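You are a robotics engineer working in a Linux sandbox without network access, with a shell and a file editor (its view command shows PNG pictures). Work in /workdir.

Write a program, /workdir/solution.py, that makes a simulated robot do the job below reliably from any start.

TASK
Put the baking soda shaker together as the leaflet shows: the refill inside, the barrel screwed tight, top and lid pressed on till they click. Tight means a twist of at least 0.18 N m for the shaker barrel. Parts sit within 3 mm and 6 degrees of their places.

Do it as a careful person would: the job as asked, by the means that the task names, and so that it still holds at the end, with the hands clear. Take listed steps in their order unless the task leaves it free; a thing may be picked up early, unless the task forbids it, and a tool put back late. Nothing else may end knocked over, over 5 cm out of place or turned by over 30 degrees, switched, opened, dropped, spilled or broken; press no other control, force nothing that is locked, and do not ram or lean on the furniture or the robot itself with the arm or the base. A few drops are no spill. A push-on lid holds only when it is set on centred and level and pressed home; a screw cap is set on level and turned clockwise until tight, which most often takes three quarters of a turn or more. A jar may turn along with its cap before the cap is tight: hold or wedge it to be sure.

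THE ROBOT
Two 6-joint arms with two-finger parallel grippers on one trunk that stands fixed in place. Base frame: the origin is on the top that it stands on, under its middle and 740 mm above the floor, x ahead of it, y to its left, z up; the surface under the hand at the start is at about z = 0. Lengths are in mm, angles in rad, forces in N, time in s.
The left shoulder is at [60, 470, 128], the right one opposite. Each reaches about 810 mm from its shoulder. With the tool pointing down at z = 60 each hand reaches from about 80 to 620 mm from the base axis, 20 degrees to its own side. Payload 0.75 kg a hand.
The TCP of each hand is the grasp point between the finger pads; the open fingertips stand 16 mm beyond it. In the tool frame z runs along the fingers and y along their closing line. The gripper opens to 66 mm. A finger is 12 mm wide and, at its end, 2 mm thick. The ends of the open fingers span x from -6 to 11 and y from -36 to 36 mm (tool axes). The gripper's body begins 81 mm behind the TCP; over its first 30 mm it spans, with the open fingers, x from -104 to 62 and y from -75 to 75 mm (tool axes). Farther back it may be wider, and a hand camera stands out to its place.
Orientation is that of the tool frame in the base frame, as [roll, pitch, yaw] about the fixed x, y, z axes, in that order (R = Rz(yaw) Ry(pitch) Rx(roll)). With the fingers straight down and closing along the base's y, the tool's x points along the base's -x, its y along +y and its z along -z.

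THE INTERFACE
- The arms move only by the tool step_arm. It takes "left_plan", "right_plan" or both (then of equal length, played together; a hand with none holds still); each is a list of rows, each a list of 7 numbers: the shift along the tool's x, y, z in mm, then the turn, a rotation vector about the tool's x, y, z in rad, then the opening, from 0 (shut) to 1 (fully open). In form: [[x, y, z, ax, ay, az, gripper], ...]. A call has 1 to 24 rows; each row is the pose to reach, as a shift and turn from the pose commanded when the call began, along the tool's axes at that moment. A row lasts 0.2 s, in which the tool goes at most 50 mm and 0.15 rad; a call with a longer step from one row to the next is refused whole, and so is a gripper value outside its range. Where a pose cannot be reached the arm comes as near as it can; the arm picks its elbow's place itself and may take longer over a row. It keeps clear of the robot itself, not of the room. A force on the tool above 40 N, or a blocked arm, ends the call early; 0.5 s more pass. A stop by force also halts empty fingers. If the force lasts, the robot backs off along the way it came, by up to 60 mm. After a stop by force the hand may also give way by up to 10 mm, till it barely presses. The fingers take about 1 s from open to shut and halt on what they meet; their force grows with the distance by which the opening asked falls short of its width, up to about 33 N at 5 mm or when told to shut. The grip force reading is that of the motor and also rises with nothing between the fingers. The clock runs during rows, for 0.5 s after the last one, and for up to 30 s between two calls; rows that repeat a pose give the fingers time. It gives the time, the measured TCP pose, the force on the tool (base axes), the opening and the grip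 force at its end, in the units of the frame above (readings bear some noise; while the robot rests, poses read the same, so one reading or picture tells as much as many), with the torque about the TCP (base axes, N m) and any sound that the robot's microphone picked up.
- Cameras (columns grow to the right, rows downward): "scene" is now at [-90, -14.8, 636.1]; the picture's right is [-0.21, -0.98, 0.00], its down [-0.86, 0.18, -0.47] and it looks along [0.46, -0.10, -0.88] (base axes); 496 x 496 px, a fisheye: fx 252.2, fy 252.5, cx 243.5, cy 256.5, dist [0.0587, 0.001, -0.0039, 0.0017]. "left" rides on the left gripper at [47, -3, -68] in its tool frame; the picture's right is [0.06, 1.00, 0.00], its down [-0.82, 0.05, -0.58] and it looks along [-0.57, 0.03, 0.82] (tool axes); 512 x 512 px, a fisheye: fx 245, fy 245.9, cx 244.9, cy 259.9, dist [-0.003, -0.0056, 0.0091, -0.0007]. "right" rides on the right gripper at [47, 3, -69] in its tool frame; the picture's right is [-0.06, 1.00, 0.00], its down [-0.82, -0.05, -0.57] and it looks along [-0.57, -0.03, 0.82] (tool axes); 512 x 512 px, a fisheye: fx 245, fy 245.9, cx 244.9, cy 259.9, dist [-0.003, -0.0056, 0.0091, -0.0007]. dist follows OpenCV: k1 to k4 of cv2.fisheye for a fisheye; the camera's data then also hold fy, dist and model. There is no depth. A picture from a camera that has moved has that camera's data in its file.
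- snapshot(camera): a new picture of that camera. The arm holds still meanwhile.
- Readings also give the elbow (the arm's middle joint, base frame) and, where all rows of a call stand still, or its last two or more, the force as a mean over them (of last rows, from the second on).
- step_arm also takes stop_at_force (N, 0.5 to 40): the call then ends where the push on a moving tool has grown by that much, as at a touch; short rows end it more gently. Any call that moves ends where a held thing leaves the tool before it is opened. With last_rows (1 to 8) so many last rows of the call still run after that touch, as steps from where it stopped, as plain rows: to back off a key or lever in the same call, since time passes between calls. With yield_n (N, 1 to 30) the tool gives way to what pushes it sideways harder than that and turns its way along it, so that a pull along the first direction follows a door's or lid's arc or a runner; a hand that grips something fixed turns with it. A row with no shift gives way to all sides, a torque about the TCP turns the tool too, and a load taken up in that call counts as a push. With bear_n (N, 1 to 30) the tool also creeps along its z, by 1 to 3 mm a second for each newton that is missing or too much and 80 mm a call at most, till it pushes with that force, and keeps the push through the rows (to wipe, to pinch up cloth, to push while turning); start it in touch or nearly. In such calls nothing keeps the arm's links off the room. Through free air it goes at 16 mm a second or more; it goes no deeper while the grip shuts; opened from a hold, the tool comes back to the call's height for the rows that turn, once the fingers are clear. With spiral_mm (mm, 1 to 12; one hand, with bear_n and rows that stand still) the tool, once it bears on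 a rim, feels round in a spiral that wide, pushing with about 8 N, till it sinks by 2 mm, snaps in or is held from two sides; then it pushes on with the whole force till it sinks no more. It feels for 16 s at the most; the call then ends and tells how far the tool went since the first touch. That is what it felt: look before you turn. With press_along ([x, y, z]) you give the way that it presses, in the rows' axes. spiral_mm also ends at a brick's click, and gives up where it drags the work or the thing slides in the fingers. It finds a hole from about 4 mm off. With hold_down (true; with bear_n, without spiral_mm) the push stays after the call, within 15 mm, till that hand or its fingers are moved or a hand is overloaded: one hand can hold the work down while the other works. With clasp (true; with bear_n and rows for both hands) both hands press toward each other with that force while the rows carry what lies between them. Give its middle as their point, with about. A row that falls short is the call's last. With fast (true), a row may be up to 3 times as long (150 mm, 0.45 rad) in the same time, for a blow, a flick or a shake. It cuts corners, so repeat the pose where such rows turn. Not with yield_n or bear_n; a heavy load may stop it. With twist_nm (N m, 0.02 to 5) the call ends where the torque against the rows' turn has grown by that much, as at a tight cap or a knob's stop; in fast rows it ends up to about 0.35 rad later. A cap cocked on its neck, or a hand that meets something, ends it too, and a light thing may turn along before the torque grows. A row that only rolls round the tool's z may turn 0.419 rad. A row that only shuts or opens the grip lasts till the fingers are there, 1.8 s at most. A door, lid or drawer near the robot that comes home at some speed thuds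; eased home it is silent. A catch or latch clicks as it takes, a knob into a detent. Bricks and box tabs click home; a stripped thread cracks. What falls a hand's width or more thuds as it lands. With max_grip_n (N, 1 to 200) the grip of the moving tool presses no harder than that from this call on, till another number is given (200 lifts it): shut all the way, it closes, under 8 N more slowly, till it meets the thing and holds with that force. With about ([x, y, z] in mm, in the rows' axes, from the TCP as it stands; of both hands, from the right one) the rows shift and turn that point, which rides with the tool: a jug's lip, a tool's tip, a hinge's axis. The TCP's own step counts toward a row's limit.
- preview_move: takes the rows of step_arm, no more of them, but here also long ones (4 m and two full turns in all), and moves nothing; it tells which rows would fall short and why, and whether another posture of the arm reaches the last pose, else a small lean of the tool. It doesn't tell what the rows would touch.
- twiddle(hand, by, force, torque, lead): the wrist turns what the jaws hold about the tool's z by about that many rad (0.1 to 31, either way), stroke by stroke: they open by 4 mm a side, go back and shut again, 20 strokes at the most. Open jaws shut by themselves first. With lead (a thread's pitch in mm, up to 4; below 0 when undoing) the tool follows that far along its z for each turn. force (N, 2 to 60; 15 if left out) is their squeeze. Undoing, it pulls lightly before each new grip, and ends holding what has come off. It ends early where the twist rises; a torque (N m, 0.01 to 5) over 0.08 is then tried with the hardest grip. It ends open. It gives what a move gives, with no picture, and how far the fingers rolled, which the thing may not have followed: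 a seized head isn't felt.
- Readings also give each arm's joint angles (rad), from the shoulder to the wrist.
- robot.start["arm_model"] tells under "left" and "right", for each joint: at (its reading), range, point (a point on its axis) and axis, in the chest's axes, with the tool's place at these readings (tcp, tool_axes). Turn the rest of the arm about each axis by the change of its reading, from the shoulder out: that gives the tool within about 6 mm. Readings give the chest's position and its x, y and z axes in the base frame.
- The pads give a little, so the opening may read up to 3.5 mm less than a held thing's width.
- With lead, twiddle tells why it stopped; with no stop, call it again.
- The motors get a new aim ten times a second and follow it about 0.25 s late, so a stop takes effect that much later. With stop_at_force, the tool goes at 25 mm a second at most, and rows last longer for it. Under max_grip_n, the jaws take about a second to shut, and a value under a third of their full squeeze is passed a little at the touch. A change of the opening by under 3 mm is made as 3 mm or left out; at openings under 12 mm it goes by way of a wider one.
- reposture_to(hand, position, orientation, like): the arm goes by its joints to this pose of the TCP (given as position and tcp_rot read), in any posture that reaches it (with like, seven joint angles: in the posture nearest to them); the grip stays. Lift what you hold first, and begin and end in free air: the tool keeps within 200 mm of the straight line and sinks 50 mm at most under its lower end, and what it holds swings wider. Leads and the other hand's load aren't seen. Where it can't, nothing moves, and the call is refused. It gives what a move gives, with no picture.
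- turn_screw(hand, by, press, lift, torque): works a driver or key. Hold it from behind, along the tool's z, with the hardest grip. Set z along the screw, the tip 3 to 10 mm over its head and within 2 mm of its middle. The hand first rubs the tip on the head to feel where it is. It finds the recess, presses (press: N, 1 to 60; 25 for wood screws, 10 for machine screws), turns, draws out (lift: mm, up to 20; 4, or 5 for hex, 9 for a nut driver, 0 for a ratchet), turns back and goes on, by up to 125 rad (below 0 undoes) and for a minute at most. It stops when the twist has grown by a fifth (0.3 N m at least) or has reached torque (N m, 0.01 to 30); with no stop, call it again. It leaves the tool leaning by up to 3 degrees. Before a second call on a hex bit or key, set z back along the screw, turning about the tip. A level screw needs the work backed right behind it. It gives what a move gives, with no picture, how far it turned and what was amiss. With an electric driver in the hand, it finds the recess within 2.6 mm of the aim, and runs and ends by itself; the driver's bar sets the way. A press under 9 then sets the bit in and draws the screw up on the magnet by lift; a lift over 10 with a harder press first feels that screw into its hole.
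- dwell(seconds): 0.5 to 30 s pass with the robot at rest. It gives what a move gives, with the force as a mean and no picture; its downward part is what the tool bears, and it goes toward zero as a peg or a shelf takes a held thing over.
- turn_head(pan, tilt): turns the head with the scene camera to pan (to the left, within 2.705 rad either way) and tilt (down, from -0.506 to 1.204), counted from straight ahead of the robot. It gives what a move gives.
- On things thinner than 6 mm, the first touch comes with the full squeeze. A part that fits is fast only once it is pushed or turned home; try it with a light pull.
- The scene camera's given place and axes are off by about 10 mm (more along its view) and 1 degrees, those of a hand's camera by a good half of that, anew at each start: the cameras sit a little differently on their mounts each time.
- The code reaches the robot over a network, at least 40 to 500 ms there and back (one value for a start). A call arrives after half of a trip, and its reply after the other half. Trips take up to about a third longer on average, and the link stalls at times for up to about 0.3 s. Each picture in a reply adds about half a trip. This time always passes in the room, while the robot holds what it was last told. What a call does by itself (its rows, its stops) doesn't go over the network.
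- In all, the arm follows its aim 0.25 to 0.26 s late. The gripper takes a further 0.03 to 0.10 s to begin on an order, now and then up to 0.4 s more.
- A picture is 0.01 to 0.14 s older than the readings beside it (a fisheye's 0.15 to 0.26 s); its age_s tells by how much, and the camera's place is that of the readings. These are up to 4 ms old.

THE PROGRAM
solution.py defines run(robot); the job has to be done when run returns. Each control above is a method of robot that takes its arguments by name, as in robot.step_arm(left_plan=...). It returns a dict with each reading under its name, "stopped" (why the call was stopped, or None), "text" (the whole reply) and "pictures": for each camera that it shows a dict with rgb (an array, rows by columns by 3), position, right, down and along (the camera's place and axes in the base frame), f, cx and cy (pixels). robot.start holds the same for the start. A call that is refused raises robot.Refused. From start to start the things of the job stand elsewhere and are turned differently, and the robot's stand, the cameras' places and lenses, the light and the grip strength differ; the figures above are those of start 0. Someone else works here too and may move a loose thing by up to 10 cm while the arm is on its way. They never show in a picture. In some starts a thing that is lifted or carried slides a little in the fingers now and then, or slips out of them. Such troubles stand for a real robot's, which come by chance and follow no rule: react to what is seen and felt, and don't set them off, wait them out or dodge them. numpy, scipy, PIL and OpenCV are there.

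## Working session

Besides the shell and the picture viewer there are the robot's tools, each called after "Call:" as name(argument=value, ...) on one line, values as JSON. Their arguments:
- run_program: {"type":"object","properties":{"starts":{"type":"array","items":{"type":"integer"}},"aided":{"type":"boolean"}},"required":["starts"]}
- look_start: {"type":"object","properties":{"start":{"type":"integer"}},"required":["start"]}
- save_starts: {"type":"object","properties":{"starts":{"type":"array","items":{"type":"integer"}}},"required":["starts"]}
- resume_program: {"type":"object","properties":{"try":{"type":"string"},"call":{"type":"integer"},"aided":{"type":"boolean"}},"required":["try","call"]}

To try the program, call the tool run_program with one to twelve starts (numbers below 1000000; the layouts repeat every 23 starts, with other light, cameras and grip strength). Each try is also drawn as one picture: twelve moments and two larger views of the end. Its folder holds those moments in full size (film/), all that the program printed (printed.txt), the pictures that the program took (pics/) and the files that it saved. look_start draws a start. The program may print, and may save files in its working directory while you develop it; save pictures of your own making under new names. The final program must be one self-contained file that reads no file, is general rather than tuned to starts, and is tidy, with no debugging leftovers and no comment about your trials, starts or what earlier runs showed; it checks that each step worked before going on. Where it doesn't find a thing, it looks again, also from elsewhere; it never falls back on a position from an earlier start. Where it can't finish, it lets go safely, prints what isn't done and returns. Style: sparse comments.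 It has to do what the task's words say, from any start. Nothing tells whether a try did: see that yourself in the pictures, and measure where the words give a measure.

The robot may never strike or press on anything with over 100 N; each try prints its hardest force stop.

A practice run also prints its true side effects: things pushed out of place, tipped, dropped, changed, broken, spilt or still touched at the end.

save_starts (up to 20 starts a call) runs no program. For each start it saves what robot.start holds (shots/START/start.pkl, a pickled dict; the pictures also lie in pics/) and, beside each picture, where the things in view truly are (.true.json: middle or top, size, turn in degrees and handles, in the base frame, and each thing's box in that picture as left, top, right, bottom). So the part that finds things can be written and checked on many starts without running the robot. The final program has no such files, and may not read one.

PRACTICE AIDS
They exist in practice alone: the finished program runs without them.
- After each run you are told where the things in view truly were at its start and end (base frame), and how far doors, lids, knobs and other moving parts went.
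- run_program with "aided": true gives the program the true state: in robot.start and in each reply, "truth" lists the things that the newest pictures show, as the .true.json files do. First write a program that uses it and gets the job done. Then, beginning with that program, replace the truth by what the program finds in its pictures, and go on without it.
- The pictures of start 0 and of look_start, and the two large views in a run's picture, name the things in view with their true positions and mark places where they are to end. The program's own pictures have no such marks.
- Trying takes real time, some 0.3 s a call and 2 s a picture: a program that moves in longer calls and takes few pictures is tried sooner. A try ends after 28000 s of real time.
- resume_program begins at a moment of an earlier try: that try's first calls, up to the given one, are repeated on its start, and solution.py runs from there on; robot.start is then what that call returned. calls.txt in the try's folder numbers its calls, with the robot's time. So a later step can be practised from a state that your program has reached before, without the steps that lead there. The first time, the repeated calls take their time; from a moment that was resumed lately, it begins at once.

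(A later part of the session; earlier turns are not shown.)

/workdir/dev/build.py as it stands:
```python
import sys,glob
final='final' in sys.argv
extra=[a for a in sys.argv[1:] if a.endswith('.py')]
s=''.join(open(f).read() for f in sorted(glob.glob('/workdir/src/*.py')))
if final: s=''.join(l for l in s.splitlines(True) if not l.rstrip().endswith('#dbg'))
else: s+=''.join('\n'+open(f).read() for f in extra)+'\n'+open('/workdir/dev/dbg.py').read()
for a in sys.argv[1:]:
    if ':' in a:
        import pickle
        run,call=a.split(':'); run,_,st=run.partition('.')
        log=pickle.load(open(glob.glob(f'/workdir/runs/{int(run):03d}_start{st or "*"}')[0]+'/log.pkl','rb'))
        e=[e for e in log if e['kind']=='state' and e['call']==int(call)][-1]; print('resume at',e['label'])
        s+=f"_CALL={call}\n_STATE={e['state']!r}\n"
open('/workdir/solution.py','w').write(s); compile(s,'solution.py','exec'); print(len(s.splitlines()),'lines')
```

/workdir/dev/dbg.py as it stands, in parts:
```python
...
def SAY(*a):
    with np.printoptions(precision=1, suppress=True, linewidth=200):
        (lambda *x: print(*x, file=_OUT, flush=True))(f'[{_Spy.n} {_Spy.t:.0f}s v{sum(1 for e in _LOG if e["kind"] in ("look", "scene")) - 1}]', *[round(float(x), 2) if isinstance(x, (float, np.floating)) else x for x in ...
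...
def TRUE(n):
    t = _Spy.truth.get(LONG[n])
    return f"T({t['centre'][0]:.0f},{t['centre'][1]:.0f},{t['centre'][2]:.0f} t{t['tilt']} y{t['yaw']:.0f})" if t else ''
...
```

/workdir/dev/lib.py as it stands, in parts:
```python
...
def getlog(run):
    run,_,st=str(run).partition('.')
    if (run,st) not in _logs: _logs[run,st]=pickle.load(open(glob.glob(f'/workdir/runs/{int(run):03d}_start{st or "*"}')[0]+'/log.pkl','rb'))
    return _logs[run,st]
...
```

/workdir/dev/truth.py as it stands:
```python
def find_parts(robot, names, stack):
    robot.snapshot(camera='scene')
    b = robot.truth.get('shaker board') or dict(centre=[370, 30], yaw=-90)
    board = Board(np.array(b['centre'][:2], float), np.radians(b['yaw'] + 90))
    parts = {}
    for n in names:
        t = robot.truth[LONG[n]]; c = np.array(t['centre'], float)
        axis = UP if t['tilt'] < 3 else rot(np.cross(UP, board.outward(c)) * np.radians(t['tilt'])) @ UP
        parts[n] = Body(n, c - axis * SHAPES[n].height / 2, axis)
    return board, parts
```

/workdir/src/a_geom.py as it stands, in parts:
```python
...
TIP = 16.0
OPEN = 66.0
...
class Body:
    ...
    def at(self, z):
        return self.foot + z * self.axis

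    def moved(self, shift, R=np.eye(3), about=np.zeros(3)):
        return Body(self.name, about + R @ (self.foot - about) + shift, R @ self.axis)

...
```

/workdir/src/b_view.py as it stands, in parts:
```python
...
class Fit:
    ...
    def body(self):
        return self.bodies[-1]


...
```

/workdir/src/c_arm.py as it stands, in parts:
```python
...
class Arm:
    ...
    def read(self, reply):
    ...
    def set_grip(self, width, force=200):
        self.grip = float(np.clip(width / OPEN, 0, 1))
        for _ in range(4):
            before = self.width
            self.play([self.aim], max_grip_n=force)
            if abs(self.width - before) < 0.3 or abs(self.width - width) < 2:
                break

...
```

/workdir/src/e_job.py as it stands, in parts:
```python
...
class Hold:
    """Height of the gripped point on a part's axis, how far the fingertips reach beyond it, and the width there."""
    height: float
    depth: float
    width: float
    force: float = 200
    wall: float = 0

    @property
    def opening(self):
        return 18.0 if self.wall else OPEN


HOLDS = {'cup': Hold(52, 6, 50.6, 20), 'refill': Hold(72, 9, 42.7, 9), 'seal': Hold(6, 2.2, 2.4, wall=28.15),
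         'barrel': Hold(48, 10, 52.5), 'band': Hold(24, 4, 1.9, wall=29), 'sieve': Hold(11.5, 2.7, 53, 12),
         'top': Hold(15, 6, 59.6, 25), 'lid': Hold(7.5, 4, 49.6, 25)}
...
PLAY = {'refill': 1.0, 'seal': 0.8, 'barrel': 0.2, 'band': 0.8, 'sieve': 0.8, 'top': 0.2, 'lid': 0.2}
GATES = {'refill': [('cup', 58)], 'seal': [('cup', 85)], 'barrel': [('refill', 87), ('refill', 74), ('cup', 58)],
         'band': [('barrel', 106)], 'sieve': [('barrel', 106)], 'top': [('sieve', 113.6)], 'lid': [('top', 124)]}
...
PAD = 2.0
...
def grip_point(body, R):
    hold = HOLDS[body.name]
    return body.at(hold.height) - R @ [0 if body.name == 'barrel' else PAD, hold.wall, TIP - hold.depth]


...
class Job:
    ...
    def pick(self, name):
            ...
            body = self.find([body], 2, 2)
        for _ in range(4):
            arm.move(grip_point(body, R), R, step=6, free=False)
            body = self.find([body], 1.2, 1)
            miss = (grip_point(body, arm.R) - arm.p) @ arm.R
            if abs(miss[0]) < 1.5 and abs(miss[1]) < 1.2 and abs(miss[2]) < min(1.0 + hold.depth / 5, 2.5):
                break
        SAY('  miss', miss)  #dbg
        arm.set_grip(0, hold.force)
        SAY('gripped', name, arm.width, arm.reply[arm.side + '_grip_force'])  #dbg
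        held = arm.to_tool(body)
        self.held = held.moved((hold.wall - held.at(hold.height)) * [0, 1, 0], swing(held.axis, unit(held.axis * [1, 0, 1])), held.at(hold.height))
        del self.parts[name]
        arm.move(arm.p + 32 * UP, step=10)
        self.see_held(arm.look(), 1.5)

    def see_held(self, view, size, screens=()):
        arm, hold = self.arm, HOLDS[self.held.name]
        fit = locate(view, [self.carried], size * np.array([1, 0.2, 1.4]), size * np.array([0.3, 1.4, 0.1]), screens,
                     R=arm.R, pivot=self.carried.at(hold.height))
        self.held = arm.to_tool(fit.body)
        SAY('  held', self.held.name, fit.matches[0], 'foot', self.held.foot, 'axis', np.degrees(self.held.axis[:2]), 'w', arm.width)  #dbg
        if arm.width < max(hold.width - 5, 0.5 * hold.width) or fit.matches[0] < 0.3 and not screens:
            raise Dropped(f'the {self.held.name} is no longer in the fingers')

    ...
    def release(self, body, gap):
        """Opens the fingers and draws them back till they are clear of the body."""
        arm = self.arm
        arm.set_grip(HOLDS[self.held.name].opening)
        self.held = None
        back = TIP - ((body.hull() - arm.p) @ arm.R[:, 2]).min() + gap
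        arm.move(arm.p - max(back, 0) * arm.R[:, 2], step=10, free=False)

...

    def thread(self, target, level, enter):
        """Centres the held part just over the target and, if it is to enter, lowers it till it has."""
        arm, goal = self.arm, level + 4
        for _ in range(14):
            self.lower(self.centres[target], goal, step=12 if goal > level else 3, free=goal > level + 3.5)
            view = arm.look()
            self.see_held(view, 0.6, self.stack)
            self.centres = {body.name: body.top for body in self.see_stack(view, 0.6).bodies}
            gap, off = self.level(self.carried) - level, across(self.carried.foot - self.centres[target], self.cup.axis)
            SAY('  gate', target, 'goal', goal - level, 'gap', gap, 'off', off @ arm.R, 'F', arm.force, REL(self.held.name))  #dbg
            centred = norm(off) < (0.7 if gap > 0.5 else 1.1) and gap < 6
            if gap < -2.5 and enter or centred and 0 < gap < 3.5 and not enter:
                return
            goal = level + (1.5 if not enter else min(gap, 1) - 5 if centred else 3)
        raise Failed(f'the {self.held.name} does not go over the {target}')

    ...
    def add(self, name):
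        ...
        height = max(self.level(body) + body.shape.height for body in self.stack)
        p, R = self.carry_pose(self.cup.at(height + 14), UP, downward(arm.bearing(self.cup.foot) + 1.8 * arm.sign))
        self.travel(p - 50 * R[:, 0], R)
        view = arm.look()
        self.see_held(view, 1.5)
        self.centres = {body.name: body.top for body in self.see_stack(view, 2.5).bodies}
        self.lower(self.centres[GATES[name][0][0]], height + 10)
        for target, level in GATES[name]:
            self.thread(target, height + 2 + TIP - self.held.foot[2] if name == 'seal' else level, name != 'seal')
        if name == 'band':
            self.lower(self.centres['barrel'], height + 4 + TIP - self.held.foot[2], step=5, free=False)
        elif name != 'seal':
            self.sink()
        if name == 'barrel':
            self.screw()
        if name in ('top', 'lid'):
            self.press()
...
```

```bash
cd /workdir; cat runs/021_start19/say.txt; ls runs/021_start19/pics
```

```text
[1 147s v-1] [0, 0, 0, 0, 0, 0, 0] {'max_grip_n': 1} w 45.6 g 0.4 z 26.7 T(308,397,13 t0 y-96)
[2 148s v-1] [0, 0, 0, 0, 0, 0, 0] {'max_grip_n': 1} w 39.7 g 0.5 z 26.7 T(308,397,13 t0 y-96)
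[3 150s v-1] [0, 0, 0, 0, 0, 0, 0] {'max_grip_n': 1} w 33.2 g 1.5 z 26.5 T(308,397,13 t0 y-96)
[4 151s v-1] [0, 0, 0, 0, 0, 0, 0] {'max_grip_n': 1} w 28.8 g 3.4 z 26.6 T(308,397,13 t0 y-95)
[6 153s v-1] [0, 0, -20, 0, 0, 0, 0] {'max_grip_n': 1} w 28.8 g 3.1 z 43.0 T(305,398,29 t0 y-95)
[8 155s v-1] [0, 0, 0, 0, 0, 0, 0] {'max_grip_n': 1} w 28.8 g 3.5 z 43.5 T(306,397,30 t0 y-95)
[9 158s v-1] [0, 0, 0, 0, 0, 0, 0] {'max_grip_n': 1} w 28.8 g 2.3 z 43.9 T(306,397,30 t0 y-95)
[10 160s v-1] [0, 0, 0, 0, 0, 0, 0] {'max_grip_n': 1} w 28.8 g 2.5 z 44.4 T(306,397,31 t0 y-95)
[11 162s v-1] [0, 0, 0, 0, 0, 0, 0] {'max_grip_n': 1} w 28.8 g 3.1 z 44.7 T(307,397,31 t0 y-95)
[13 164s v-1] [0, 0, 20, 0, 0, 0, 0] {'max_grip_n': 1} w 28.8 g 3.4 z 28.7 T(311,396,15 t1 y-95)
[14 166s v-1] [0, 0, 0, 0, 0, 0, 1] {'max_grip_n': 1} w 66.0 g 0.1 z 27.4 T(311,396,13 t0 y-94)
[15 169s v-1] [0, 0, 0, 0, 0, 0, 0] {'max_grip_n': 1.5} w 28.5 g 3.1 z 27.2 T(309,397,13 t0 y-92)
[16 170s v-1] [0, 0, 0, 0, 0, 0, 0] {'max_grip_n': 1.5} w 28.5 g 3.8 z 27.2 T(309,397,13 t0 y-92)
[17 171s v-1] [0, 0, 0, 0, 0, 0, 0] {'max_grip_n': 1.5} w 28.5 g 3.5 z 27.2 T(309,397,13 t0 y-92)
[18 172s v-1] [0, 0, 0, 0, 0, 0, 0] {'max_grip_n': 1.5} w 28.5 g 3.8 z 27.2 T(309,397,13 t0 y-92)
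[20 174s v-1] [0, 0, -20, 0, 0, 0, 0] {'max_grip_n': 1.5} w 28.5 g 3.2 z 42.3 T(305,397,28 t1 y-92)
[22 176s v-1] [0, 0, 0, 0, 0, 0, 0] {'max_grip_n': 1.5} w 28.5 g 3.0 z 43.0 T(306,397,29 t1 y-92)
[23 179s v-1] [0, 0, 0, 0, 0, 0, 0] {'max_grip_n': 1.5} w 28.5 g 3.0 z 43.4 T(306,397,29 t0 y-92)
[24 181s v-1] [0, 0, 0, 0, 0, 0, 0] {'max_grip_n': 1.5} w 28.5 g 3.0 z 43.7 T(306,397,29 t0 y-92)
[25 184s v-1] [0, 0, 0, 0, 0, 0, 0] {'max_grip_n': 1.5} w 28.5 g 3.6 z 44.0 T(307,396,30 t0 y-92)
[27 186s v-1] [0, 0, 20, 0, 0, 0, 0] {'max_grip_n': 1.5} w 28.5 g 3.7 z 29.2 T(310,396,15 t1 y-92)
[28 187s v-1] [0, 0, 0, 0, 0, 0, 1] {'max_grip_n': 1.5} w 66.0 g 0.1 z 28.8 T(310,396,13 t0 y-92)
[29 190s v-1] [0, 0, 0, 0, 0, 0, 0] {'max_grip_n': 2} w 31.6 g 1.0 z 27.3 T(309,397,13 t0 y-91)
[30 191s v-1] [0, 0, 0, 0, 0, 0, 0] {'max_grip_n': 2} w 31.6 g 1.4 z 27.2 T(309,397,13 t0 y-91)
[31 192s v-1] [0, 0, 0, 0, 0, 0, 0] {'max_grip_n': 2} w 31.6 g 2.1 z 27.2 T(309,397,13 t0 y-91)
[32 193s v-1] [0, 0, 0, 0, 0, 0, 0] {'max_grip_n': 2} w 31.6 g 1.6 z 27.2 T(309,397,13 t0 y-91)
[34 195s v-1] [0, 0, -20, 0, 0, 0, 0] {'max_grip_n': 2} w 31.6 g 1.4 z 41.7 T(305,397,27 t0 y-91)
[36 198s v-1] [0, 0, 0, 0, 0, 0, 0] {'max_grip_n': 2} w 31.6 g 1.7 z 42.4 T(305,397,28 t0 y-91)
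[37 200s v-1] [0, 0, 0, 0, 0, 0, 0] {'max_grip_n': 2} w 31.6 g 2.0 z 42.8 T(306,397,28 t0 y-91)
[38 202s v-1] [0, 0, 0, 0, 0, 0, 0] {'max_grip_n': 2} w 31.6 g 1.5 z 43.4 T(306,397,29 t0 y-91)
[39 205s v-1] [0, 0, 0, 0, 0, 0, 0] {'max_grip_n': 2} w 31.6 g 0.9 z 43.7 T(306,397,29 t0 y-91)
[41 207s v-1] [0, 0, 20, 0, 0, 0, 0] {'max_grip_n': 2} w 31.6 g 1.0 z 29.4 T(310,396,15 t1 y-91)
[42 208s v-1] [0, 0, 0, 0, 0, 0, 1] {'max_grip_n': 2} w 65.7 g 0.0 z 28.1 T(310,396,13 t0 y-91)
[43 211s v-1] [0, 0, 0, 0, 0, 0, 0] {'max_grip_n': 3} w 28.5 g 3.1 z 27.3 T(309,396,13 t0 y-91)
[44 212s v-1] [0, 0, 0, 0, 0, 0, 0] {'max_grip_n': 3} w 28.5 g 3.1 z 27.3 T(309,396,13 t0 y-91)
[45 213s v-1] [0, 0, 0, 0, 0, 0, 0] {'max_grip_n': 3} w 28.5 g 2.9 z 27.3 T(309,396,13 t0 y-91)
[46 214s v-1] [0, 0, 0, 0, 0, 0, 0] {'max_grip_n': 3} w 28.5 g 3.6 z 27.3 T(309,396,13 t0 y-91)
[48 216s v-1] [0, 0, -20, 0, 0, 0, 0] {'max_grip_n': 3} w 28.5 g 3.7 z 41.7 T(305,397,27 t1 y-91)
[50 219s v-1] [0, 0, 0, 0, 0, 0, 0] {'max_grip_n': 3} w 28.5 g 3.0 z 42.6 T(305,397,28 t0 y-91)
[51 221s v-1] [0, 0, 0, 0, 0, 0, 0] {'max_grip_n': 3} w 28.5 g 3.4 z 43.0 T(306,397,28 t0 y-91)
[52 223s v-1] [0, 0, 0, 0, 0, 0, 0] {'max_grip_n': 3} w 28.5 g 3.6 z 43.2 T(306,397,29 t0 y-91)
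[53 226s v-1] [0, 0, 0, 0, 0, 0, 0] {'max_grip_n': 3} w 28.5 g 3.3 z 43.5 T(306,397,29 t0 y-91)
[55 228s v-1] [0, 0, 20, 0, 0, 0, 0] {'max_grip_n': 3} w 28.5 g 2.9 z 29.5 T(309,396,15 t1 y-91)
[56 229s v-1] [0, 0, 0, 0, 0, 0, 1] {'max_grip_n': 3} w 66.0 g 0.0 z 28.4 T(309,396,13 t0 y-91)
113_left.json
113_left.png
119_left.json
119_left.png
121_left.json
121_left.png
127_left.json
127_left.png
135_left.json
135_left.png
137_left.json
137_left.png
143_left.json
143_left.png
151_left.json
151_left.png
153_left.json
153_left.png
159_left.json
159_left.png
167_left.json
167_left.png
169_left.json
169_left.png
175_left.json
175_left.png
```

```bash
cd /workdir; cat > dev/e8.py <<'E'
def run(robot):
    def st(rows, **k):
        r = robot.step_arm(left_plan=rows, **k)
        SAY(np.array(rows[-1]), k, 'w', r['left_width'], 'g', r['left_grip_force'], 'z', r['left_position'][2], TRUE('seal'))
    st([[0,0,-8*k,0,0,0,1] for k in range(1,4)], max_grip_n=200)
    st([[0,0,0,0,0,0,36/66]])
    st([[0,0,8*k,0,0,0,36/66] for k in range(1,4)])
    for w in (46, 49, 52, 56, 66):
        g = w/66
        st([[0,0,0,0,0,0,g]]); st([[0,0,0,0,0,0,g]])
        robot.snapshot(camera='left')
        st([[0,0,-5*k,0,0,0,g] for k in range(1,5)])
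        robot.snapshot(camera='left')
        for i in range(3): st([[0,0,0,0,0,0,g]]*16)
        st([[0,0,0,0,0,0,36/66]])
        st([[0,0,5*k,0,0,0,36/66] for k in range(1,5)])
E
python3 dev/build.py dev/e8.py
```

```text
1182 lines
```

Call:
resume_program(try="017_start19", call=91, aided=true)

```text
start 19: the program ran to its end; ended at 259 s after 53 calls; force stops 0; side effects: none; picture: runs/022_start19/film.png
truly, at the start (base frame, mm): shaker cup middle [254.0, 125.0, 38.0], turned 15.0 degrees; baking soda refill middle [256.0, 251.0, 50.0], turned 135.0 degrees; shaker seal middle [306.0, 396.0, 13.0], turned -92.0 degrees; grip band middle [280.0, 0.0, 23.0], turned -22.0 degrees; lump sieve middle [197.0, -228.0, 17.0], turned 31.0 degrees; shaker barrel middle [218.0, 374.0, 38.0], turned -32.0 degrees; sprinkler top middle [298.0, -173.0, 25.0], turned 11.0 degrees; shaker lid middle [109.0, 76.0, 6.0], turned -167.0 degrees; shaker board middle [357.0, 84.0, 5.0], turned -92.0 degrees; shaker leaflet middle [677.0, 80.0, 133.0], turned -90.0 degrees
truly, at the end (base frame, mm): shaker cup middle [254.0, 125.0, 38.0], turned 15.0 degrees; baking soda refill middle [256.0, 251.0, 50.0], turned 135.0 degrees; shaker seal middle [308.0, 398.0, 13.0], turned -95.0 degrees; grip band middle [281.0, -1.0, 23.0], turned -16.0 degrees; lump sieve middle [197.0, -228.0, 17.0], turned 31.0 degrees; shaker barrel middle [218.0, 374.0, 38.0], turned -32.0 degrees; sprinkler top middle [298.0, -173.0, 25.0], turned 11.0 degrees; shaker lid middle [109.0, 76.0, 6.0], turned -167.0 degrees; shaker board middle [357.0, 84.0, 5.0], turned -92.0 degrees
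real 123 cpu 0
```

```bash
cd /workdir; cat runs/022_start19/say.txt; ls runs/022_start19/pics/*.png
```

```text
[1 147s v-1] [  0   0 -24   0   0   0   1] {'max_grip_n': 200} w 66.0 g 0.1 z 46.9 T(308,397,13 t0 y-97)
[2 148s v-1] [0.  0.  0.  0.  0.  0.  0.5] {} w 36.0 g 0.1 z 47.4 T(308,397,13 t0 y-97)
[3 150s v-1] [ 0.   0.  24.   0.   0.   0.   0.5] {} w 36.0 g 0.1 z 31.2 T(308,397,13 t0 y-97)
[4 151s v-1] [0.  0.  0.  0.  0.  0.  0.7] {} w 45.9 g 0.0 z 30.1 T(311,396,13 t0 y-97)
[5 152s v-1] [0.  0.  0.  0.  0.  0.  0.7] {} w 45.9 g 0.1 z 30.0 T(310,396,13 t0 y-97)
[7 154s v-1] [  0.    0.  -20.    0.    0.    0.    0.7] {} w 45.9 g 0.1 z 43.1 T(306,398,13 t0 y-97)
[9 158s v-1] [0.  0.  0.  0.  0.  0.  0.7] {} w 45.9 g 0.2 z 43.9 T(306,398,13 t0 y-97)
[10 162s v-1] [0.  0.  0.  0.  0.  0.  0.7] {} w 45.9 g 0.1 z 44.4 T(306,398,13 t0 y-97)
[11 166s v-1] [0.  0.  0.  0.  0.  0.  0.7] {} w 45.9 g 0.0 z 44.9 T(306,398,13 t0 y-97)
[12 167s v-1] [0.  0.  0.  0.  0.  0.  0.5] {} w 36.0 g 0.1 z 45.0 T(306,398,13 t0 y-97)
[13 168s v-1] [ 0.   0.  20.   0.   0.   0.   0.5] {} w 36.0 g 0.0 z 30.5 T(306,398,13 t0 y-97)
[14 170s v-1] [0.  0.  0.  0.  0.  0.  0.7] {} w 45.3 g 0.1 z 30.2 T(311,396,15 t3 y-98)
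[15 171s v-1] [0.  0.  0.  0.  0.  0.  0.7] {} w 45.3 g 0.0 z 30.2 T(311,396,15 t3 y-98)
[17 172s v-1] [  0.    0.  -20.    0.    0.    0.    0.7] {} w 45.3 g 0.1 z 42.0 T(306,397,27 t2 y-98)
[19 177s v-1] [0.  0.  0.  0.  0.  0.  0.7] {} w 45.3 g 0.1 z 43.0 T(306,397,27 t2 y-98)
[20 181s v-1] [0.  0.  0.  0.  0.  0.  0.7] {} w 45.3 g 0.2 z 43.5 T(307,397,28 t2 y-98)
[21 185s v-1] [0.  0.  0.  0.  0.  0.  0.7] {} w 45.3 g 0.0 z 43.9 T(307,397,28 t2 y-98)
[22 186s v-1] [0.  0.  0.  0.  0.  0.  0.5] {} w 35.3 g 0.1 z 44.6 T(307,397,13 t0 y-98)
[23 188s v-1] [ 0.   0.  20.   0.   0.   0.   0.5] {} w 35.3 g 0.1 z 31.5 T(307,397,13 t0 y-98)
[24 193s v-1] [0.  0.  0.  0.  0.  0.  0.8] {} w 47.1 g 0.0 z 31.0 T(310,397,13 t0 y-96)
[25 194s v-1] [0.  0.  0.  0.  0.  0.  0.8] {} w 47.1 g 0.0 z 31.0 T(310,397,13 t0 y-96)
[27 196s v-1] [  0.    0.  -20.    0.    0.    0.    0.8] {} w 47.1 g 0.1 z 41.2 T(307,398,23 t1 y-96)
[29 200s v-1] [0.  0.  0.  0.  0.  0.  0.8] {} w 47.1 g 0.1 z 42.0 T(308,397,24 t1 y-96)
[30 204s v-1] [0.  0.  0.  0.  0.  0.  0.8] {} w 47.1 g 0.0 z 42.9 T(308,397,25 t1 y-96)
[31 208s v-1] [0.  0.  0.  0.  0.  0.  0.8] {} w 47.1 g 0.0 z 43.4 T(309,397,25 t1 y-96)
[32 210s v-1] [0.  0.  0.  0.  0.  0.  0.5] {} w 36.3 g 0.0 z 43.6 T(308,397,13 t0 y-95)
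[33 211s v-1] [ 0.   0.  20.   0.   0.   0.   0.5] {} w 36.3 g 0.0 z 29.3 T(308,397,13 t0 y-95)
[34 217s v-1] [0.  0.  0.  0.  0.  0.  0.8] {} w 45.9 g 0.0 z 28.8 T(310,397,13 t0 y-95)
[35 218s v-1] [0.  0.  0.  0.  0.  0.  0.8] {} w 45.9 g 0.2 z 28.8 T(310,397,13 t0 y-95)
[37 220s v-1] [  0.    0.  -20.    0.    0.    0.    0.8] {} w 45.9 g 0.1 z 41.8 T(305,398,26 t1 y-96)
[39 224s v-1] [0.  0.  0.  0.  0.  0.  0.8] {} w 45.9 g 0.0 z 42.6 T(306,398,27 t1 y-96)
[40 228s v-1] [0.  0.  0.  0.  0.  0.  0.8] {} w 45.9 g 0.0 z 43.1 T(306,398,27 t1 y-96)
[41 232s v-1] [0.  0.  0.  0.  0.  0.  0.8] {} w 45.9 g 0.0 z 43.6 T(306,398,28 t1 y-95)
[42 233s v-1] [0.  0.  0.  0.  0.  0.  0.5] {} w 36.0 g 0.0 z 43.8 T(307,397,13 t0 y-95)
[43 235s v-1] [ 0.   0.  20.   0.   0.   0.   0.5] {} w 36.0 g 0.1 z 30.1 T(307,397,13 t0 y-95)
[44 240s v-1] [0. 0. 0. 0. 0. 0. 1.] {} w 46.2 g 0.2 z 29.3 T(310,397,13 t0 y-95)
[45 241s v-1] [0. 0. 0. 0. 0. 0. 1.] {} w 46.2 g 0.1 z 29.3 T(310,397,13 t0 y-95)
[47 243s v-1] [  0.   0. -20.   0.   0.   0.   1.] {} w 46.5 g 0.0 z 41.6 T(305,398,25 t1 y-95)
[49 248s v-1] [0. 0. 0. 0. 0. 0. 1.] {} w 46.5 g 0.1 z 42.7 T(306,398,27 t1 y-95)
[50 251s v-1] [0. 0. 0. 0. 0. 0. 1.] {} w 46.5 g 0.0 z 43.2 T(306,398,27 t1 y-95)
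[51 255s v-1] [0. 0. 0. 0. 0. 0. 1.] {} w 46.5 g 0.0 z 44.0 T(307,398,27 t1 y-95)
[52 257s v-1] [0.  0.  0.  0.  0.  0.  0.5] {} w 36.6 g 0.0 z 44.2 T(308,398,13 t0 y-95)
[53 258s v-1] [ 0.   0.  20.   0.   0.   0.   0.5] {} w 36.6 g 0.0 z 29.8 T(308,398,13 t0 y-95)
runs/022_start19/pics/114_left.png
runs/022_start19/pics/120_left.png
runs/022_start19/pics/123_left.png
runs/022_start19/pics/133_left.png
runs/022_start19/pics/135_left.png
runs/022_start19/pics/145_left.png
runs/022_start19/pics/147_left.png
runs/022_start19/pics/157_left.png
runs/022_start19/pics/159_left.png
runs/022_start19/pics/168_left.png
runs/022_start19/pics/170_left.png
```

```bash
cd /workdir; python3 - <<'E'
import cv2,numpy as np
ims=[cv2.resize(cv2.imread(f'runs/022_start19/pics/{n}_left.png')[110:350,130:370],(520,520),interpolation=cv2.INTER_CUBIC) for n in (135,147,170)]
cv2.imwrite('/tmp/a.png',np.hstack(ims))
E
```

```text
(no output)
```

View /tmp/a.png

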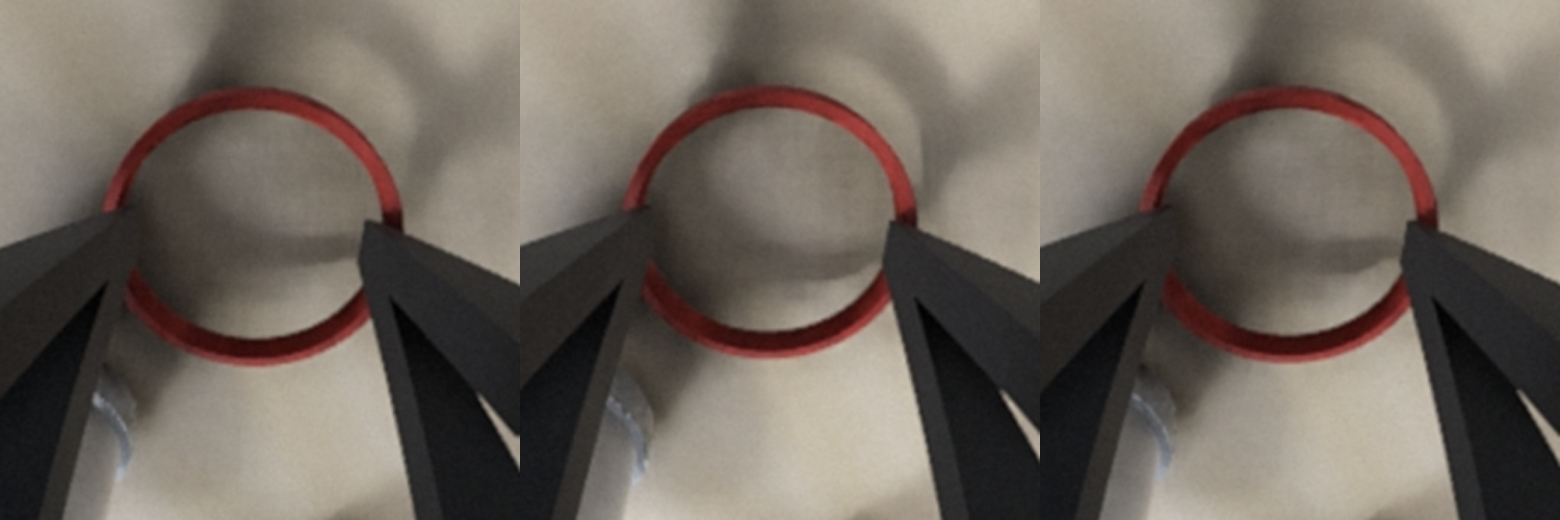

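```bash
cd /workdir; python3 - <<'E'
s=open('src/e_job.py').read()
s=s.replace('''    wall: float = 0

    @property
    def opening(self):
        return 18.0 if self.wall else OPEN
''','''    inside: bool = False

    @property
    def opening(self):
        return self.width - 8 if self.inside else OPEN
''')
s=s.replace("Hold(6, 2.2, 2.4, wall=28.15)","Hold(7, 2, 45.5, inside=True)").replace("Hold(24, 4, 1.9, wall=29)","Hold(26, 5, 45.5, inside=True)")
s=s.replace("else PAD, hold.wall, TIP","else PAD, 0, TIP")
s=s.replace("held.moved((hold.wall - held.at(hold.height)) * [0, 1, 0]","held.moved(-held.at(hold.height) * [0, 1, 0]")
s=s.replace("arm.set_grip(0, hold.force)","arm.set_grip(hold.width + 9 if hold.inside else 0, hold.force)")
s=s.replace("arm.width < max(hold.width - 5, 0.5 * hold.width) or","abs(arm.width - hold.width) > 6 or")
s=s.replace("'seal': [('cup', 85)]","'seal': [('refill', 82), ('cup', 58)]")
s=s.replace('''    def thread(self, target, level, enter):
        """Centres the held part just over the target and, if it is to enter, lowers it till it has."""''','''    def thread(self, target, level):
        """Centres the held part just over the target and lowers it till it has entered."""''')
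s=s.replace('''            if gap < -2.5 and enter or centred and 0 < gap < 3.5 and not enter:
                return
            goal = level + (1.5 if not enter else min(gap, 1) - 5 if centred else 3)
''','''            if gap < -2.5:
                return
            goal = level + (min(gap, 1) - 5 if centred else 3)
''')
s=s.replace('''self.thread(target, height + 2 + TIP - self.held.foot[2] if name == 'seal' else level, name != 'seal')''','self.thread(target, level)')
s=s.replace('''        arm.set_grip(HOLDS[self.held.name].opening)
        self.held = None
''','''        name, self.held = self.held.name, None
        arm.set_grip(arm.width - 4 if HOLDS[name].inside else OPEN)
        if name == 'seal' and body.name != name:
            arm.set_grip(52)
''')
open('src/e_job.py','w').write(s)
E
python3 dev/build.py dev/truth.py 19:139
```

```text
resume at seal
1180 lines
```

Call:
resume_program(try="019_start19", call=139, aided=true)

```text
start 19: the program ran to its end; ended at 264 s after 49 calls; force stops 0; side effects: sh seal is still touched; picture: runs/023_start19/film.png
truly, at the start (base frame, mm): shaker cup middle [254.0, 125.0, 38.0], turned 15.0 degrees; baking soda refill middle [256.0, 251.0, 50.0], turned 135.0 degrees; shaker seal middle [306.0, 396.0, 13.0], turned -92.0 degrees; grip band middle [280.0, 0.0, 23.0], turned -22.0 degrees; lump sieve middle [197.0, -228.0, 17.0], turned 31.0 degrees; shaker barrel middle [218.0, 374.0, 38.0], turned -32.0 degrees; sprinkler top middle [298.0, -173.0, 25.0], turned 11.0 degrees; shaker lid middle [109.0, 76.0, 6.0], turned -167.0 degrees; shaker board middle [357.0, 84.0, 5.0], turned -92.0 degrees; shaker leaflet middle [677.0, 80.0, 133.0], turned -90.0 degrees
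truly, at the end (base frame, mm): shaker cup middle [222.0, -10.0, 38.0], turned 8.0 degrees; baking soda refill middle [222.0, -9.0, 55.0], turned -142.0 degrees; shaker seal middle [224.0, -11.0, 101.0], turned 84.0 degrees; grip band middle [375.0, 124.0, 23.0], turned -6.0 degrees; lump sieve middle [197.0, -228.0, 17.0], turned 31.0 degrees; shaker barrel middle [218.0, 374.0, 38.0], turned -32.0 degrees; sprinkler top middle [298.0, -173.0, 25.0], turned 11.0 degrees; shaker lid middle [109.0, 76.0, 6.0], turned -167.0 degrees; shaker board middle [357.0, 84.0, 5.0], turned -92.0 degrees
              ~~~~~~~^^^^^^
  File "solution.py", line 1059, in add
    self.thread(target, level)
    ~~~~~~~~~~~^^^^^^^^^^^^^^^
  File "solution.py", line 969, in thread
    raise Failed(f'the {self.held.name} does not go over the {target}')
<run_path>.Failed: the seal does not go over the refill

real 95 cpu 9
```

```bash
cd /workdir; cat runs/023_start19/say.txt | cut -c1-220
```

```text
[139 0s v-1] CHECK seal
[139 0s v-1] grip plan seal left room 29.07 lean 0.0 q [ 0.3 -0.1  2.4 -0.1  0.9 -2.2]
[139 0s v-1] travel left [304.4 394.8  68. ] room 27.2 z 117.61 23
[142 207s v0]   find seal 0.79 moved [ 7.2 -1.   0.6] ang 1.3 tool [ 8.3  5.5 57.6] T(306,396,13 t0 y-92)
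[144 209s v1]   find seal 0.73 moved [0.7 0.4 0.8] ang 0.2 tool [ 3.5 -1.4 34.1] T(306,396,13 t0 y-92)
[146 210s v2]   find seal 0.75 moved [ 0.1 -0.2 -0.3] ang 0.13 tool [ 2.6  0.2 31.3] T(306,396,13 t0 y-92)
[148 212s v3]   find seal 0.72 moved [-0.1  0.1  0.2] ang 0.26 tool [-0.1 -3.  21.8] T(306,396,13 t0 y-92)
[150 214s v4]   find seal 0.73 moved [ 0.3  0.3 -0.5] ang 0.53 tool [ 1.3 -0.5 21.5] T(306,396,13 t0 y-92)
[150 214s v4]   miss [-0.6 -0.6  0.5]
[152 221s v4] gripped seal 46.5 0.0
[154 222s v5]   held seal 0.72 foot [ 2.2  0.3 21.2] axis [-0.3 -0.3] w 46.5
[154 222s v5] CHECK holding seal
[154 222s v5] travel left [266.8  16.6 129.9] room 34.61 z 150.0 46
[159 237s v6]   held seal 0.68 foot [ 2.1  0.3 22.6] axis [ 3.3 -0.6] w 46.8
[159 237s v6]   stack [0.78, 0.72] moved [-0.3  2.   0.2] cup [221.3  -9.2   8.8] [-0.2  0.3] side [0.  0.3]
[162 241s v7]   held seal 0.68 foot [ 2.1  0.3 22.8] axis [ 3.4 -0.6] w 46.8
[162 241s v7]   stack [0.63, 0.67] moved [ 0.  -0.2  0. ] cup [220.9  -9.1   9. ] [0.3 0.1] side [0.  0.6]
[162 241s v7]   gate refill goal 4 gap 5.26 off [-0.9 -0.5 -0. ] F [ 3.1 -8.9  2.5] R(0,1,88.0 t2)
[164 242s v8]   held seal 0.67 foot [ 2.1  0.3 22.7] axis [ 3.3 -0.6] w 46.8
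[164 242s v8]   stack [0.58, 0.6] moved [ 0.1 -0.   0.6] cup [220.7  -9.    8.4] [ 0.4 -0.2] side [0.  0.5]
[164 242s v8]   gate refill goal 3 gap 3.91 off [-0.9  0.1 -0. ] F [ 1.6 -8.4  3.1] R(0,1,87.0 t2)
[166 244s v9]   held seal 0.68 foot [ 2.1  0.3 22.7] axis [ 3.4 -0.6] w 46.8
[166 244s v9]   stack [0.63, 0.61] moved [0.2 0.  0.3] cup [220.6  -9.    8.7] [ 0.3 -0.3] side [0.  0.5]
[166 244s v9]   gate refill goal 3 gap 2.85 off [-1.1  0.1 -0.1] F [ 2.9 -7.8  3.5] R(0,1,86.0 t2)
[168 246s v10]   held seal 0.68 foot [ 2.1  0.3 22.7] axis [ 3.4 -0.6] w 46.8
[168 246s v10]   stack [0.57, 0.64] moved [-0.4  0.1  0.7] cup [220.6  -9.2   8.3] [0.6 0.1] side [0.  1.2]
[168 246s v10]   gate refill goal 3 gap 1.57 off [1.5 0.1 0.1] F [-5.2 12.9 -3.3] R(-1,1,84.0 t2)
[170 248s v11]   held seal 0.69 foot [ 2.1  0.3 22.8] axis [ 3.5 -0.7] w 46.8
[170 248s v11]   stack [0.63, 0.59] moved [-0.  -0.   0.8] cup [220.9  -9.5   8.2] [0.3 0.4] side [0.  0.8]
[170 248s v11]   gate refill goal 3 gap 2.22 off [-2.5 -0.2 -0.1] F [-1.5  4.3 -3.5] R(2,3,85.0 t3)
[172 249s v12]   held seal 0.68 foot [ 2.1  0.3 22.7] axis [ 3.3 -0.7] w 46.8
[172 249s v12]   stack [0.62, 0.56] moved [ 0.   0.1 -0.3] cup [220.9  -8.8   9.3] [ 0.2 -0.3] side [0.  0.4]
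[172 249s v12]   gate refill goal 3 gap 0.3 off [-1.7  1.1 -0.1] F [  6.1 -15.7   1. ] R(0,2,84.0 t3)
[174 251s v13]   held seal 0.69 foot [ 2.1  0.3 22.7] axis [ 3.5 -0.7] w 46.8
[174 251s v13]   stack [0.56, 0.64] moved [ 0.1 -0.1 -0.3] cup [220.8  -9.1   9.3] [ 0.4 -0.1] side [0.  0.5]
[174 251s v13]   gate refill goal 3 gap 1.59 off [-1.9  0.4 -0.1] F [-0.9  4.3 -3.8] R(0,2,85.0 t3)
[176 253s v14]   held seal 0.69 foot [ 2.1  0.3 22.8] axis [ 3.5 -0.7] w 46.8
[176 253s v14]   stack [0.56, 0.63] moved [ 0.1 -0.1  0.5] cup [221.1  -9.2   8.5] [-0.  -0.1] side [0.  0.6]
[176 253s v14]   gate refill goal 3 gap 2.76 off [-0.8  0.3 -0.1] F [-0.3 -2.  -1.9] R(0,2,86.0 t3)
[178 255s v15]   held seal 0.68 foot [ 2.1  0.3 22.8] axis [ 3.6 -0.7] w 46.8
[178 255s v15]   stack [0.51, 0.65] moved [-0.   0.6  0.3] cup [220.4  -8.7   8.7] [ 0.4 -0.1] side [0.  0.2]
[178 255s v15]   gate refill goal 3 gap 5.2 off [-1.5 -1.8 -0. ] F [-2.1  3.5 -0.3] R(2,0,88.0 t3)
[180 256s v16]   held seal 0.68 foot [ 2.1  0.3 22.8] axis [ 3.6 -0.8] w 46.8
[180 256s v16]   stack [0.54, 0.6] moved [-0.  -0.7  0.2] cup [221.5  -9.4   8.8] [-0.3  0. ] side [0.  0.6]
[180 256s v16]   gate refill goal 3 gap 2.12 off [-0.9 -0.9 -0.1] F [ 2.2 -6.2  1.7] R(0,1,85.0 t3)
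[182 258s v17]   held seal 0.69 foot [ 2.1  0.3 22.8] axis [ 3.6 -0.8] w 46.8
[182 258s v17]   stack [0.54, 0.61] moved [0.1 0.1 0.1] cup [221.   -9.3   8.9] [ 0.1 -0.1] side [0.  0.6]
[182 258s v17]   gate refill goal 3 gap 3.24 off [-0.1  0.1 -0. ] F [-2.7  5.4 -4.2] R(-1,1,86.0 t3)
[184 260s v18]   held seal 0.7 foot [ 2.1  0.3 22.8] axis [ 3.5 -0.8] w 46.8
[184 260s v18]   stack [0.58, 0.57] moved [-0.5  0.1  0.8] cup [221.3  -9.3   8.2] [0.1 0.2] side [0.  0.9]
[184 260s v18]   gate refill goal -4 gap -1.56 off [ 0.7 -1.   0.1] F [ 1.9 -5.9  2.3] R(0,1,81.0 t3)
[186 262s v19]   held seal 0.69 foot [ 2.2  0.3 22.7] axis [ 3.6 -0.8] w 46.8
[186 262s v19]   stack [0.6, 0.55] moved [ 0.4 -0.2  0. ] cup [220.9  -9.3   9. ] [ 0.3 -0.1] side [0.  0.3]
[186 262s v19]   gate refill goal 3 gap 1.13 off [-1.7  1.6 -0.1] F [-1.9  5.8 -4.5] R(0,2,84.0 t3)
[188 264s v20]   held seal 0.66 foot [ 2.2  0.3 22.8] axis [ 3.7 -0.8] w 46.8
[188 264s v20]   stack [0.51, 0.59] moved [-0.1  0.1  0.8] cup [221.   -9.5   8.2] [0.1 0.1] side [0.  0.8]
[188 264s v20]   gate refill goal 3 gap 6.06 off [-0.2 -3.2  0.1] F [ 1.7 -3.2  1.2] R(2,-1,88.0 t3)
[188 264s v20] FAILED seal the seal does not go over the refill
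[188 264s v20] Traceback (most recent call last):
  File "solution.py", line 1175, in run
    try: _run(_Spy(robot))
         ~~~~^^^^^^^^^^^^^
  File "solution.py", line 1086, in run
    job.set_cup() if name == 'cup' else job.add(name)
                                        ~~~~~~~^^^^^^
  File "solution.py", line 1059, in add
    self.thread(target, level)
    ~~~~~~~~~~~^^^^^^^^^^^^^^^
  File "solution.py", line 969, in thread
    raise Failed(f'the {self.held.name} does not go over the {target}')
<run_path>.Failed: the seal does not go over the refill
```

```bash
cd /workdir; cat > dev/mv.py <<'E'
import sys; sys.path.insert(0,'/workdir/dev')
from lib import *
log=getlog(sys.argv[1])
for e in log:
    if e['kind']=='move' and int(sys.argv[2])<=e['call']<=int(sys.argv[3]):
        f=lambda v:' '.join('%6.1f'%x for x in v)
        print(e['call'],'want',f((e['want']-e['start'])*1000),'| miss',f((e['got']-e['want'])*1000),'| err',f(e['err']))
E
python3 dev/mv.py 23 155 190; python3 dev/mv.py 19 186 227
```

```text
155 want    0.0 -131.8 -183.5    2.7  315.3   -6.2 | miss   -5.8   -1.3   -0.7    4.1   -2.9   -9.8 | err    0.9    0.5    0.5
157 want  833.3  802.0 -1060.4   10.2  263.8 3882.2 | miss    0.8    0.7    0.6   -0.8   -1.4   -1.6 | err   -0.1   -0.2   -0.6
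158 want    0.0    0.0   65.4   -1.0  -69.9    1.8 | miss    0.1    1.4   -0.6   -1.4   -1.1    1.3 | err    0.3   -0.2   -0.5
160 want   71.7   11.5  -12.5   62.1  -13.6   65.5 | miss    3.4    3.1   -4.9   -3.8    6.6    4.1 | err   -1.0   -0.1   -0.2
161 want    0.0    0.0   34.1   -3.9  -40.9   -5.9 | miss   -1.1   -1.1   -3.5   -0.4    2.9    3.3 | err    0.7   -0.0    1.6
163 want    0.0    0.0    7.8    4.7   -7.7   -5.8 | miss   -1.3    0.2   -1.5    0.4    2.5   -5.1 | err    0.5    0.3    0.3
165 want    0.0    0.0    3.3    3.9   -4.9   -2.2 | miss   -0.6   -1.0    1.1   -2.1   -0.7    1.4 | err    0.7    0.3    0.2
167 want    0.0   10.2  -17.8    4.6   17.6    0.2 | miss    0.3    0.2    5.6   -3.0   -3.0   -0.0 | err    0.2    0.9   -1.8
169 want   -6.3    0.0   -4.4    7.8    6.4   -7.7 | miss   -3.0    3.8   -3.6   -0.2    4.0   -0.6 | err    1.5    0.5   -0.9
171 want    0.0  -13.4   20.9   11.5  -23.1    3.4 | miss   -0.3   -1.3    7.7   -1.9   -5.1    1.8 | err    0.2    1.0   -1.7
173 want    9.2    0.0   -9.8  -15.0    4.2   12.4 | miss   -4.9   -0.9    6.1    3.4   -3.2   -6.5 | err    1.5    1.3   -1.3
175 want    0.0    0.0   -4.3    8.2    1.8    4.2 | miss   -1.4    1.6    0.6   -0.9    1.3    0.4 | err    0.7    0.7   -1.0
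177 want    5.9    0.0   -1.3  -10.3   -0.8    7.7 | miss   -4.5   -1.8   -4.8    0.1    1.1   -4.8 | err    2.5   -0.2    2.4
179 want    0.0    0.0    7.6    8.6   -2.5    0.8 | miss   -0.7    0.8    1.5   -2.3   -6.3   -0.4 | err    1.1   -0.6   -0.9
181 want    0.0    0.0   -2.9    4.8    6.4    6.4 | miss    0.1   -1.4    1.3    0.6   -1.2   -4.0 | err   -0.2   -0.0    0.3
183 want    0.0    0.0   24.4    0.6  -29.2    3.8 | miss   -2.1    0.1   -5.7   -0.2    5.4   -4.3 | err    1.1    0.0    1.7
185 want    0.0    0.0  -15.7   -2.5   23.8    5.7 | miss   -0.0    1.3    1.4    2.1    0.3   -0.4 | err   -0.5    0.2   -1.1
187 want    6.1    0.0   -6.6   -8.4   -1.4    7.9 | miss   -4.1   -1.4   -5.0    2.8   -3.0   -3.0 | err    2.1   -1.2    2.3
186 want  582.4 1089.0 -1278.3   16.0  197.0 1685.8 | miss    1.1   -2.8   17.0    0.8   -9.9    5.0 | err   -1.2    0.9   -3.7
187 want    0.0    0.0   18.2   -3.4  -24.2   -5.3 | miss   -0.9    1.6   -4.5   -2.0    6.0    1.0 | err    0.6    0.6    0.5
189 want   98.1   43.6  -77.2    2.2   37.5   98.4 | miss    0.7    7.2    1.3    1.6   -0.4    4.4 | err   -0.6   -0.3   -4.1
190 want    0.0    0.0    4.4   -3.3   -5.6   -1.1 | miss   -1.0    1.0    9.0   -1.7   -8.1   -1.4 | err    0.8    0.3   -3.2
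192 want    0.0  -11.5   15.2   10.9  -14.2    1.9 | miss   -1.8    2.6    2.6    1.9   -3.1   -3.1 | err    0.6   -0.0   -2.1
194 want    0.0    0.0   18.0    2.0  -17.7    3.8 | miss   -0.0   -1.8   12.7   -2.7  -10.9    2.3 | err    0.4    0.6   -2.9
196 want    0.0    0.0    9.7    0.5   -9.8    2.2 | miss   -0.1    1.4    2.8   -0.9   -7.0    0.2 | err    0.5   -0.7   -1.6
198 want    0.0    0.0   23.2   -0.4  -22.9    2.6 | miss   -0.9   -1.8    6.5    0.6   -3.2   -4.4 | err    0.1    0.8   -1.0
200 want    0.0    0.0   24.2   -3.2  -27.8    3.4 | miss   -3.4   -0.9    3.2    3.4   -2.9   -3.8 | err    1.0    0.5   -0.5
202 want    6.8   15.1  -23.6  -10.3   20.4    7.7 | miss   -3.7   -3.8    3.7    1.4   -0.9   -1.3 | err    1.3    1.1    0.8
204 want    0.0    0.0    2.8    5.4   -4.3    3.4 | miss   -1.9    0.8   -2.9   -1.3    3.1   -0.5 | err    1.2    0.4    0.5
206 want    0.0    0.0    1.9    4.6   -3.0    5.3 | miss   -0.4   -0.1   -1.5   -3.5    2.5   -3.8 | err    0.8    0.5    0.5
208 want    0.0    0.0    1.6    4.1   -2.4    5.4 | miss   -2.2   -1.1    0.1    1.5   -1.2   -3.0 | err    0.9    0.1    0.6
210 want    6.4    0.0    1.8  -10.0   -1.0    7.2 | miss   -2.1    0.4   -2.6    1.2    2.3   -3.3 | err    0.8    0.2    0.6
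212 want    0.0    0.0    1.8    3.2   -1.1    2.5 | miss    1.3   -0.6    0.0    0.5   -2.8    0.5 | err   -0.6   -0.8    0.3
214 want    0.0    0.0    1.8   -2.9    1.5    1.5 | miss    0.0   -0.3   -0.6    2.1   -2.1    1.6 | err   -0.2   -0.6    0.3
216 want    0.0    0.0    2.3   -2.7   -0.1    1.0 | miss   -0.1   -0.7   -0.1    2.7   -1.4   -1.1 | err   -0.4   -0.4    0.4
218 want    0.0    0.0   24.7   -1.7  -26.3    0.7 | miss   -0.0   -2.6  -11.4   -0.2    5.9    2.8 | err    0.5   -1.4    4.8
220 want    0.0   10.8  -24.7   -1.5   33.1    3.4 | miss    2.2    3.5   -4.6   -2.4    0.5    5.5 | err   -0.3   -1.1   -0.4
222 want    0.0    0.0   -0.8   -2.9    6.4   -0.5 | miss    2.6    1.7   -1.9   -2.9   -4.0    2.4 | err   -0.3   -1.4   -0.3
224 want    0.0    0.0    0.6   -2.9    4.5   -4.1 | miss    1.0   -1.9    2.6    0.6   -7.4    5.3 | err   -0.3   -1.1    0.1
226 want    0.0    0.0    1.7   -3.4    3.1   -5.2 | miss   -0.5   -0.8   -0.1    4.0   -4.6   -2.2 | err   -0.2   -1.1    0.4
```

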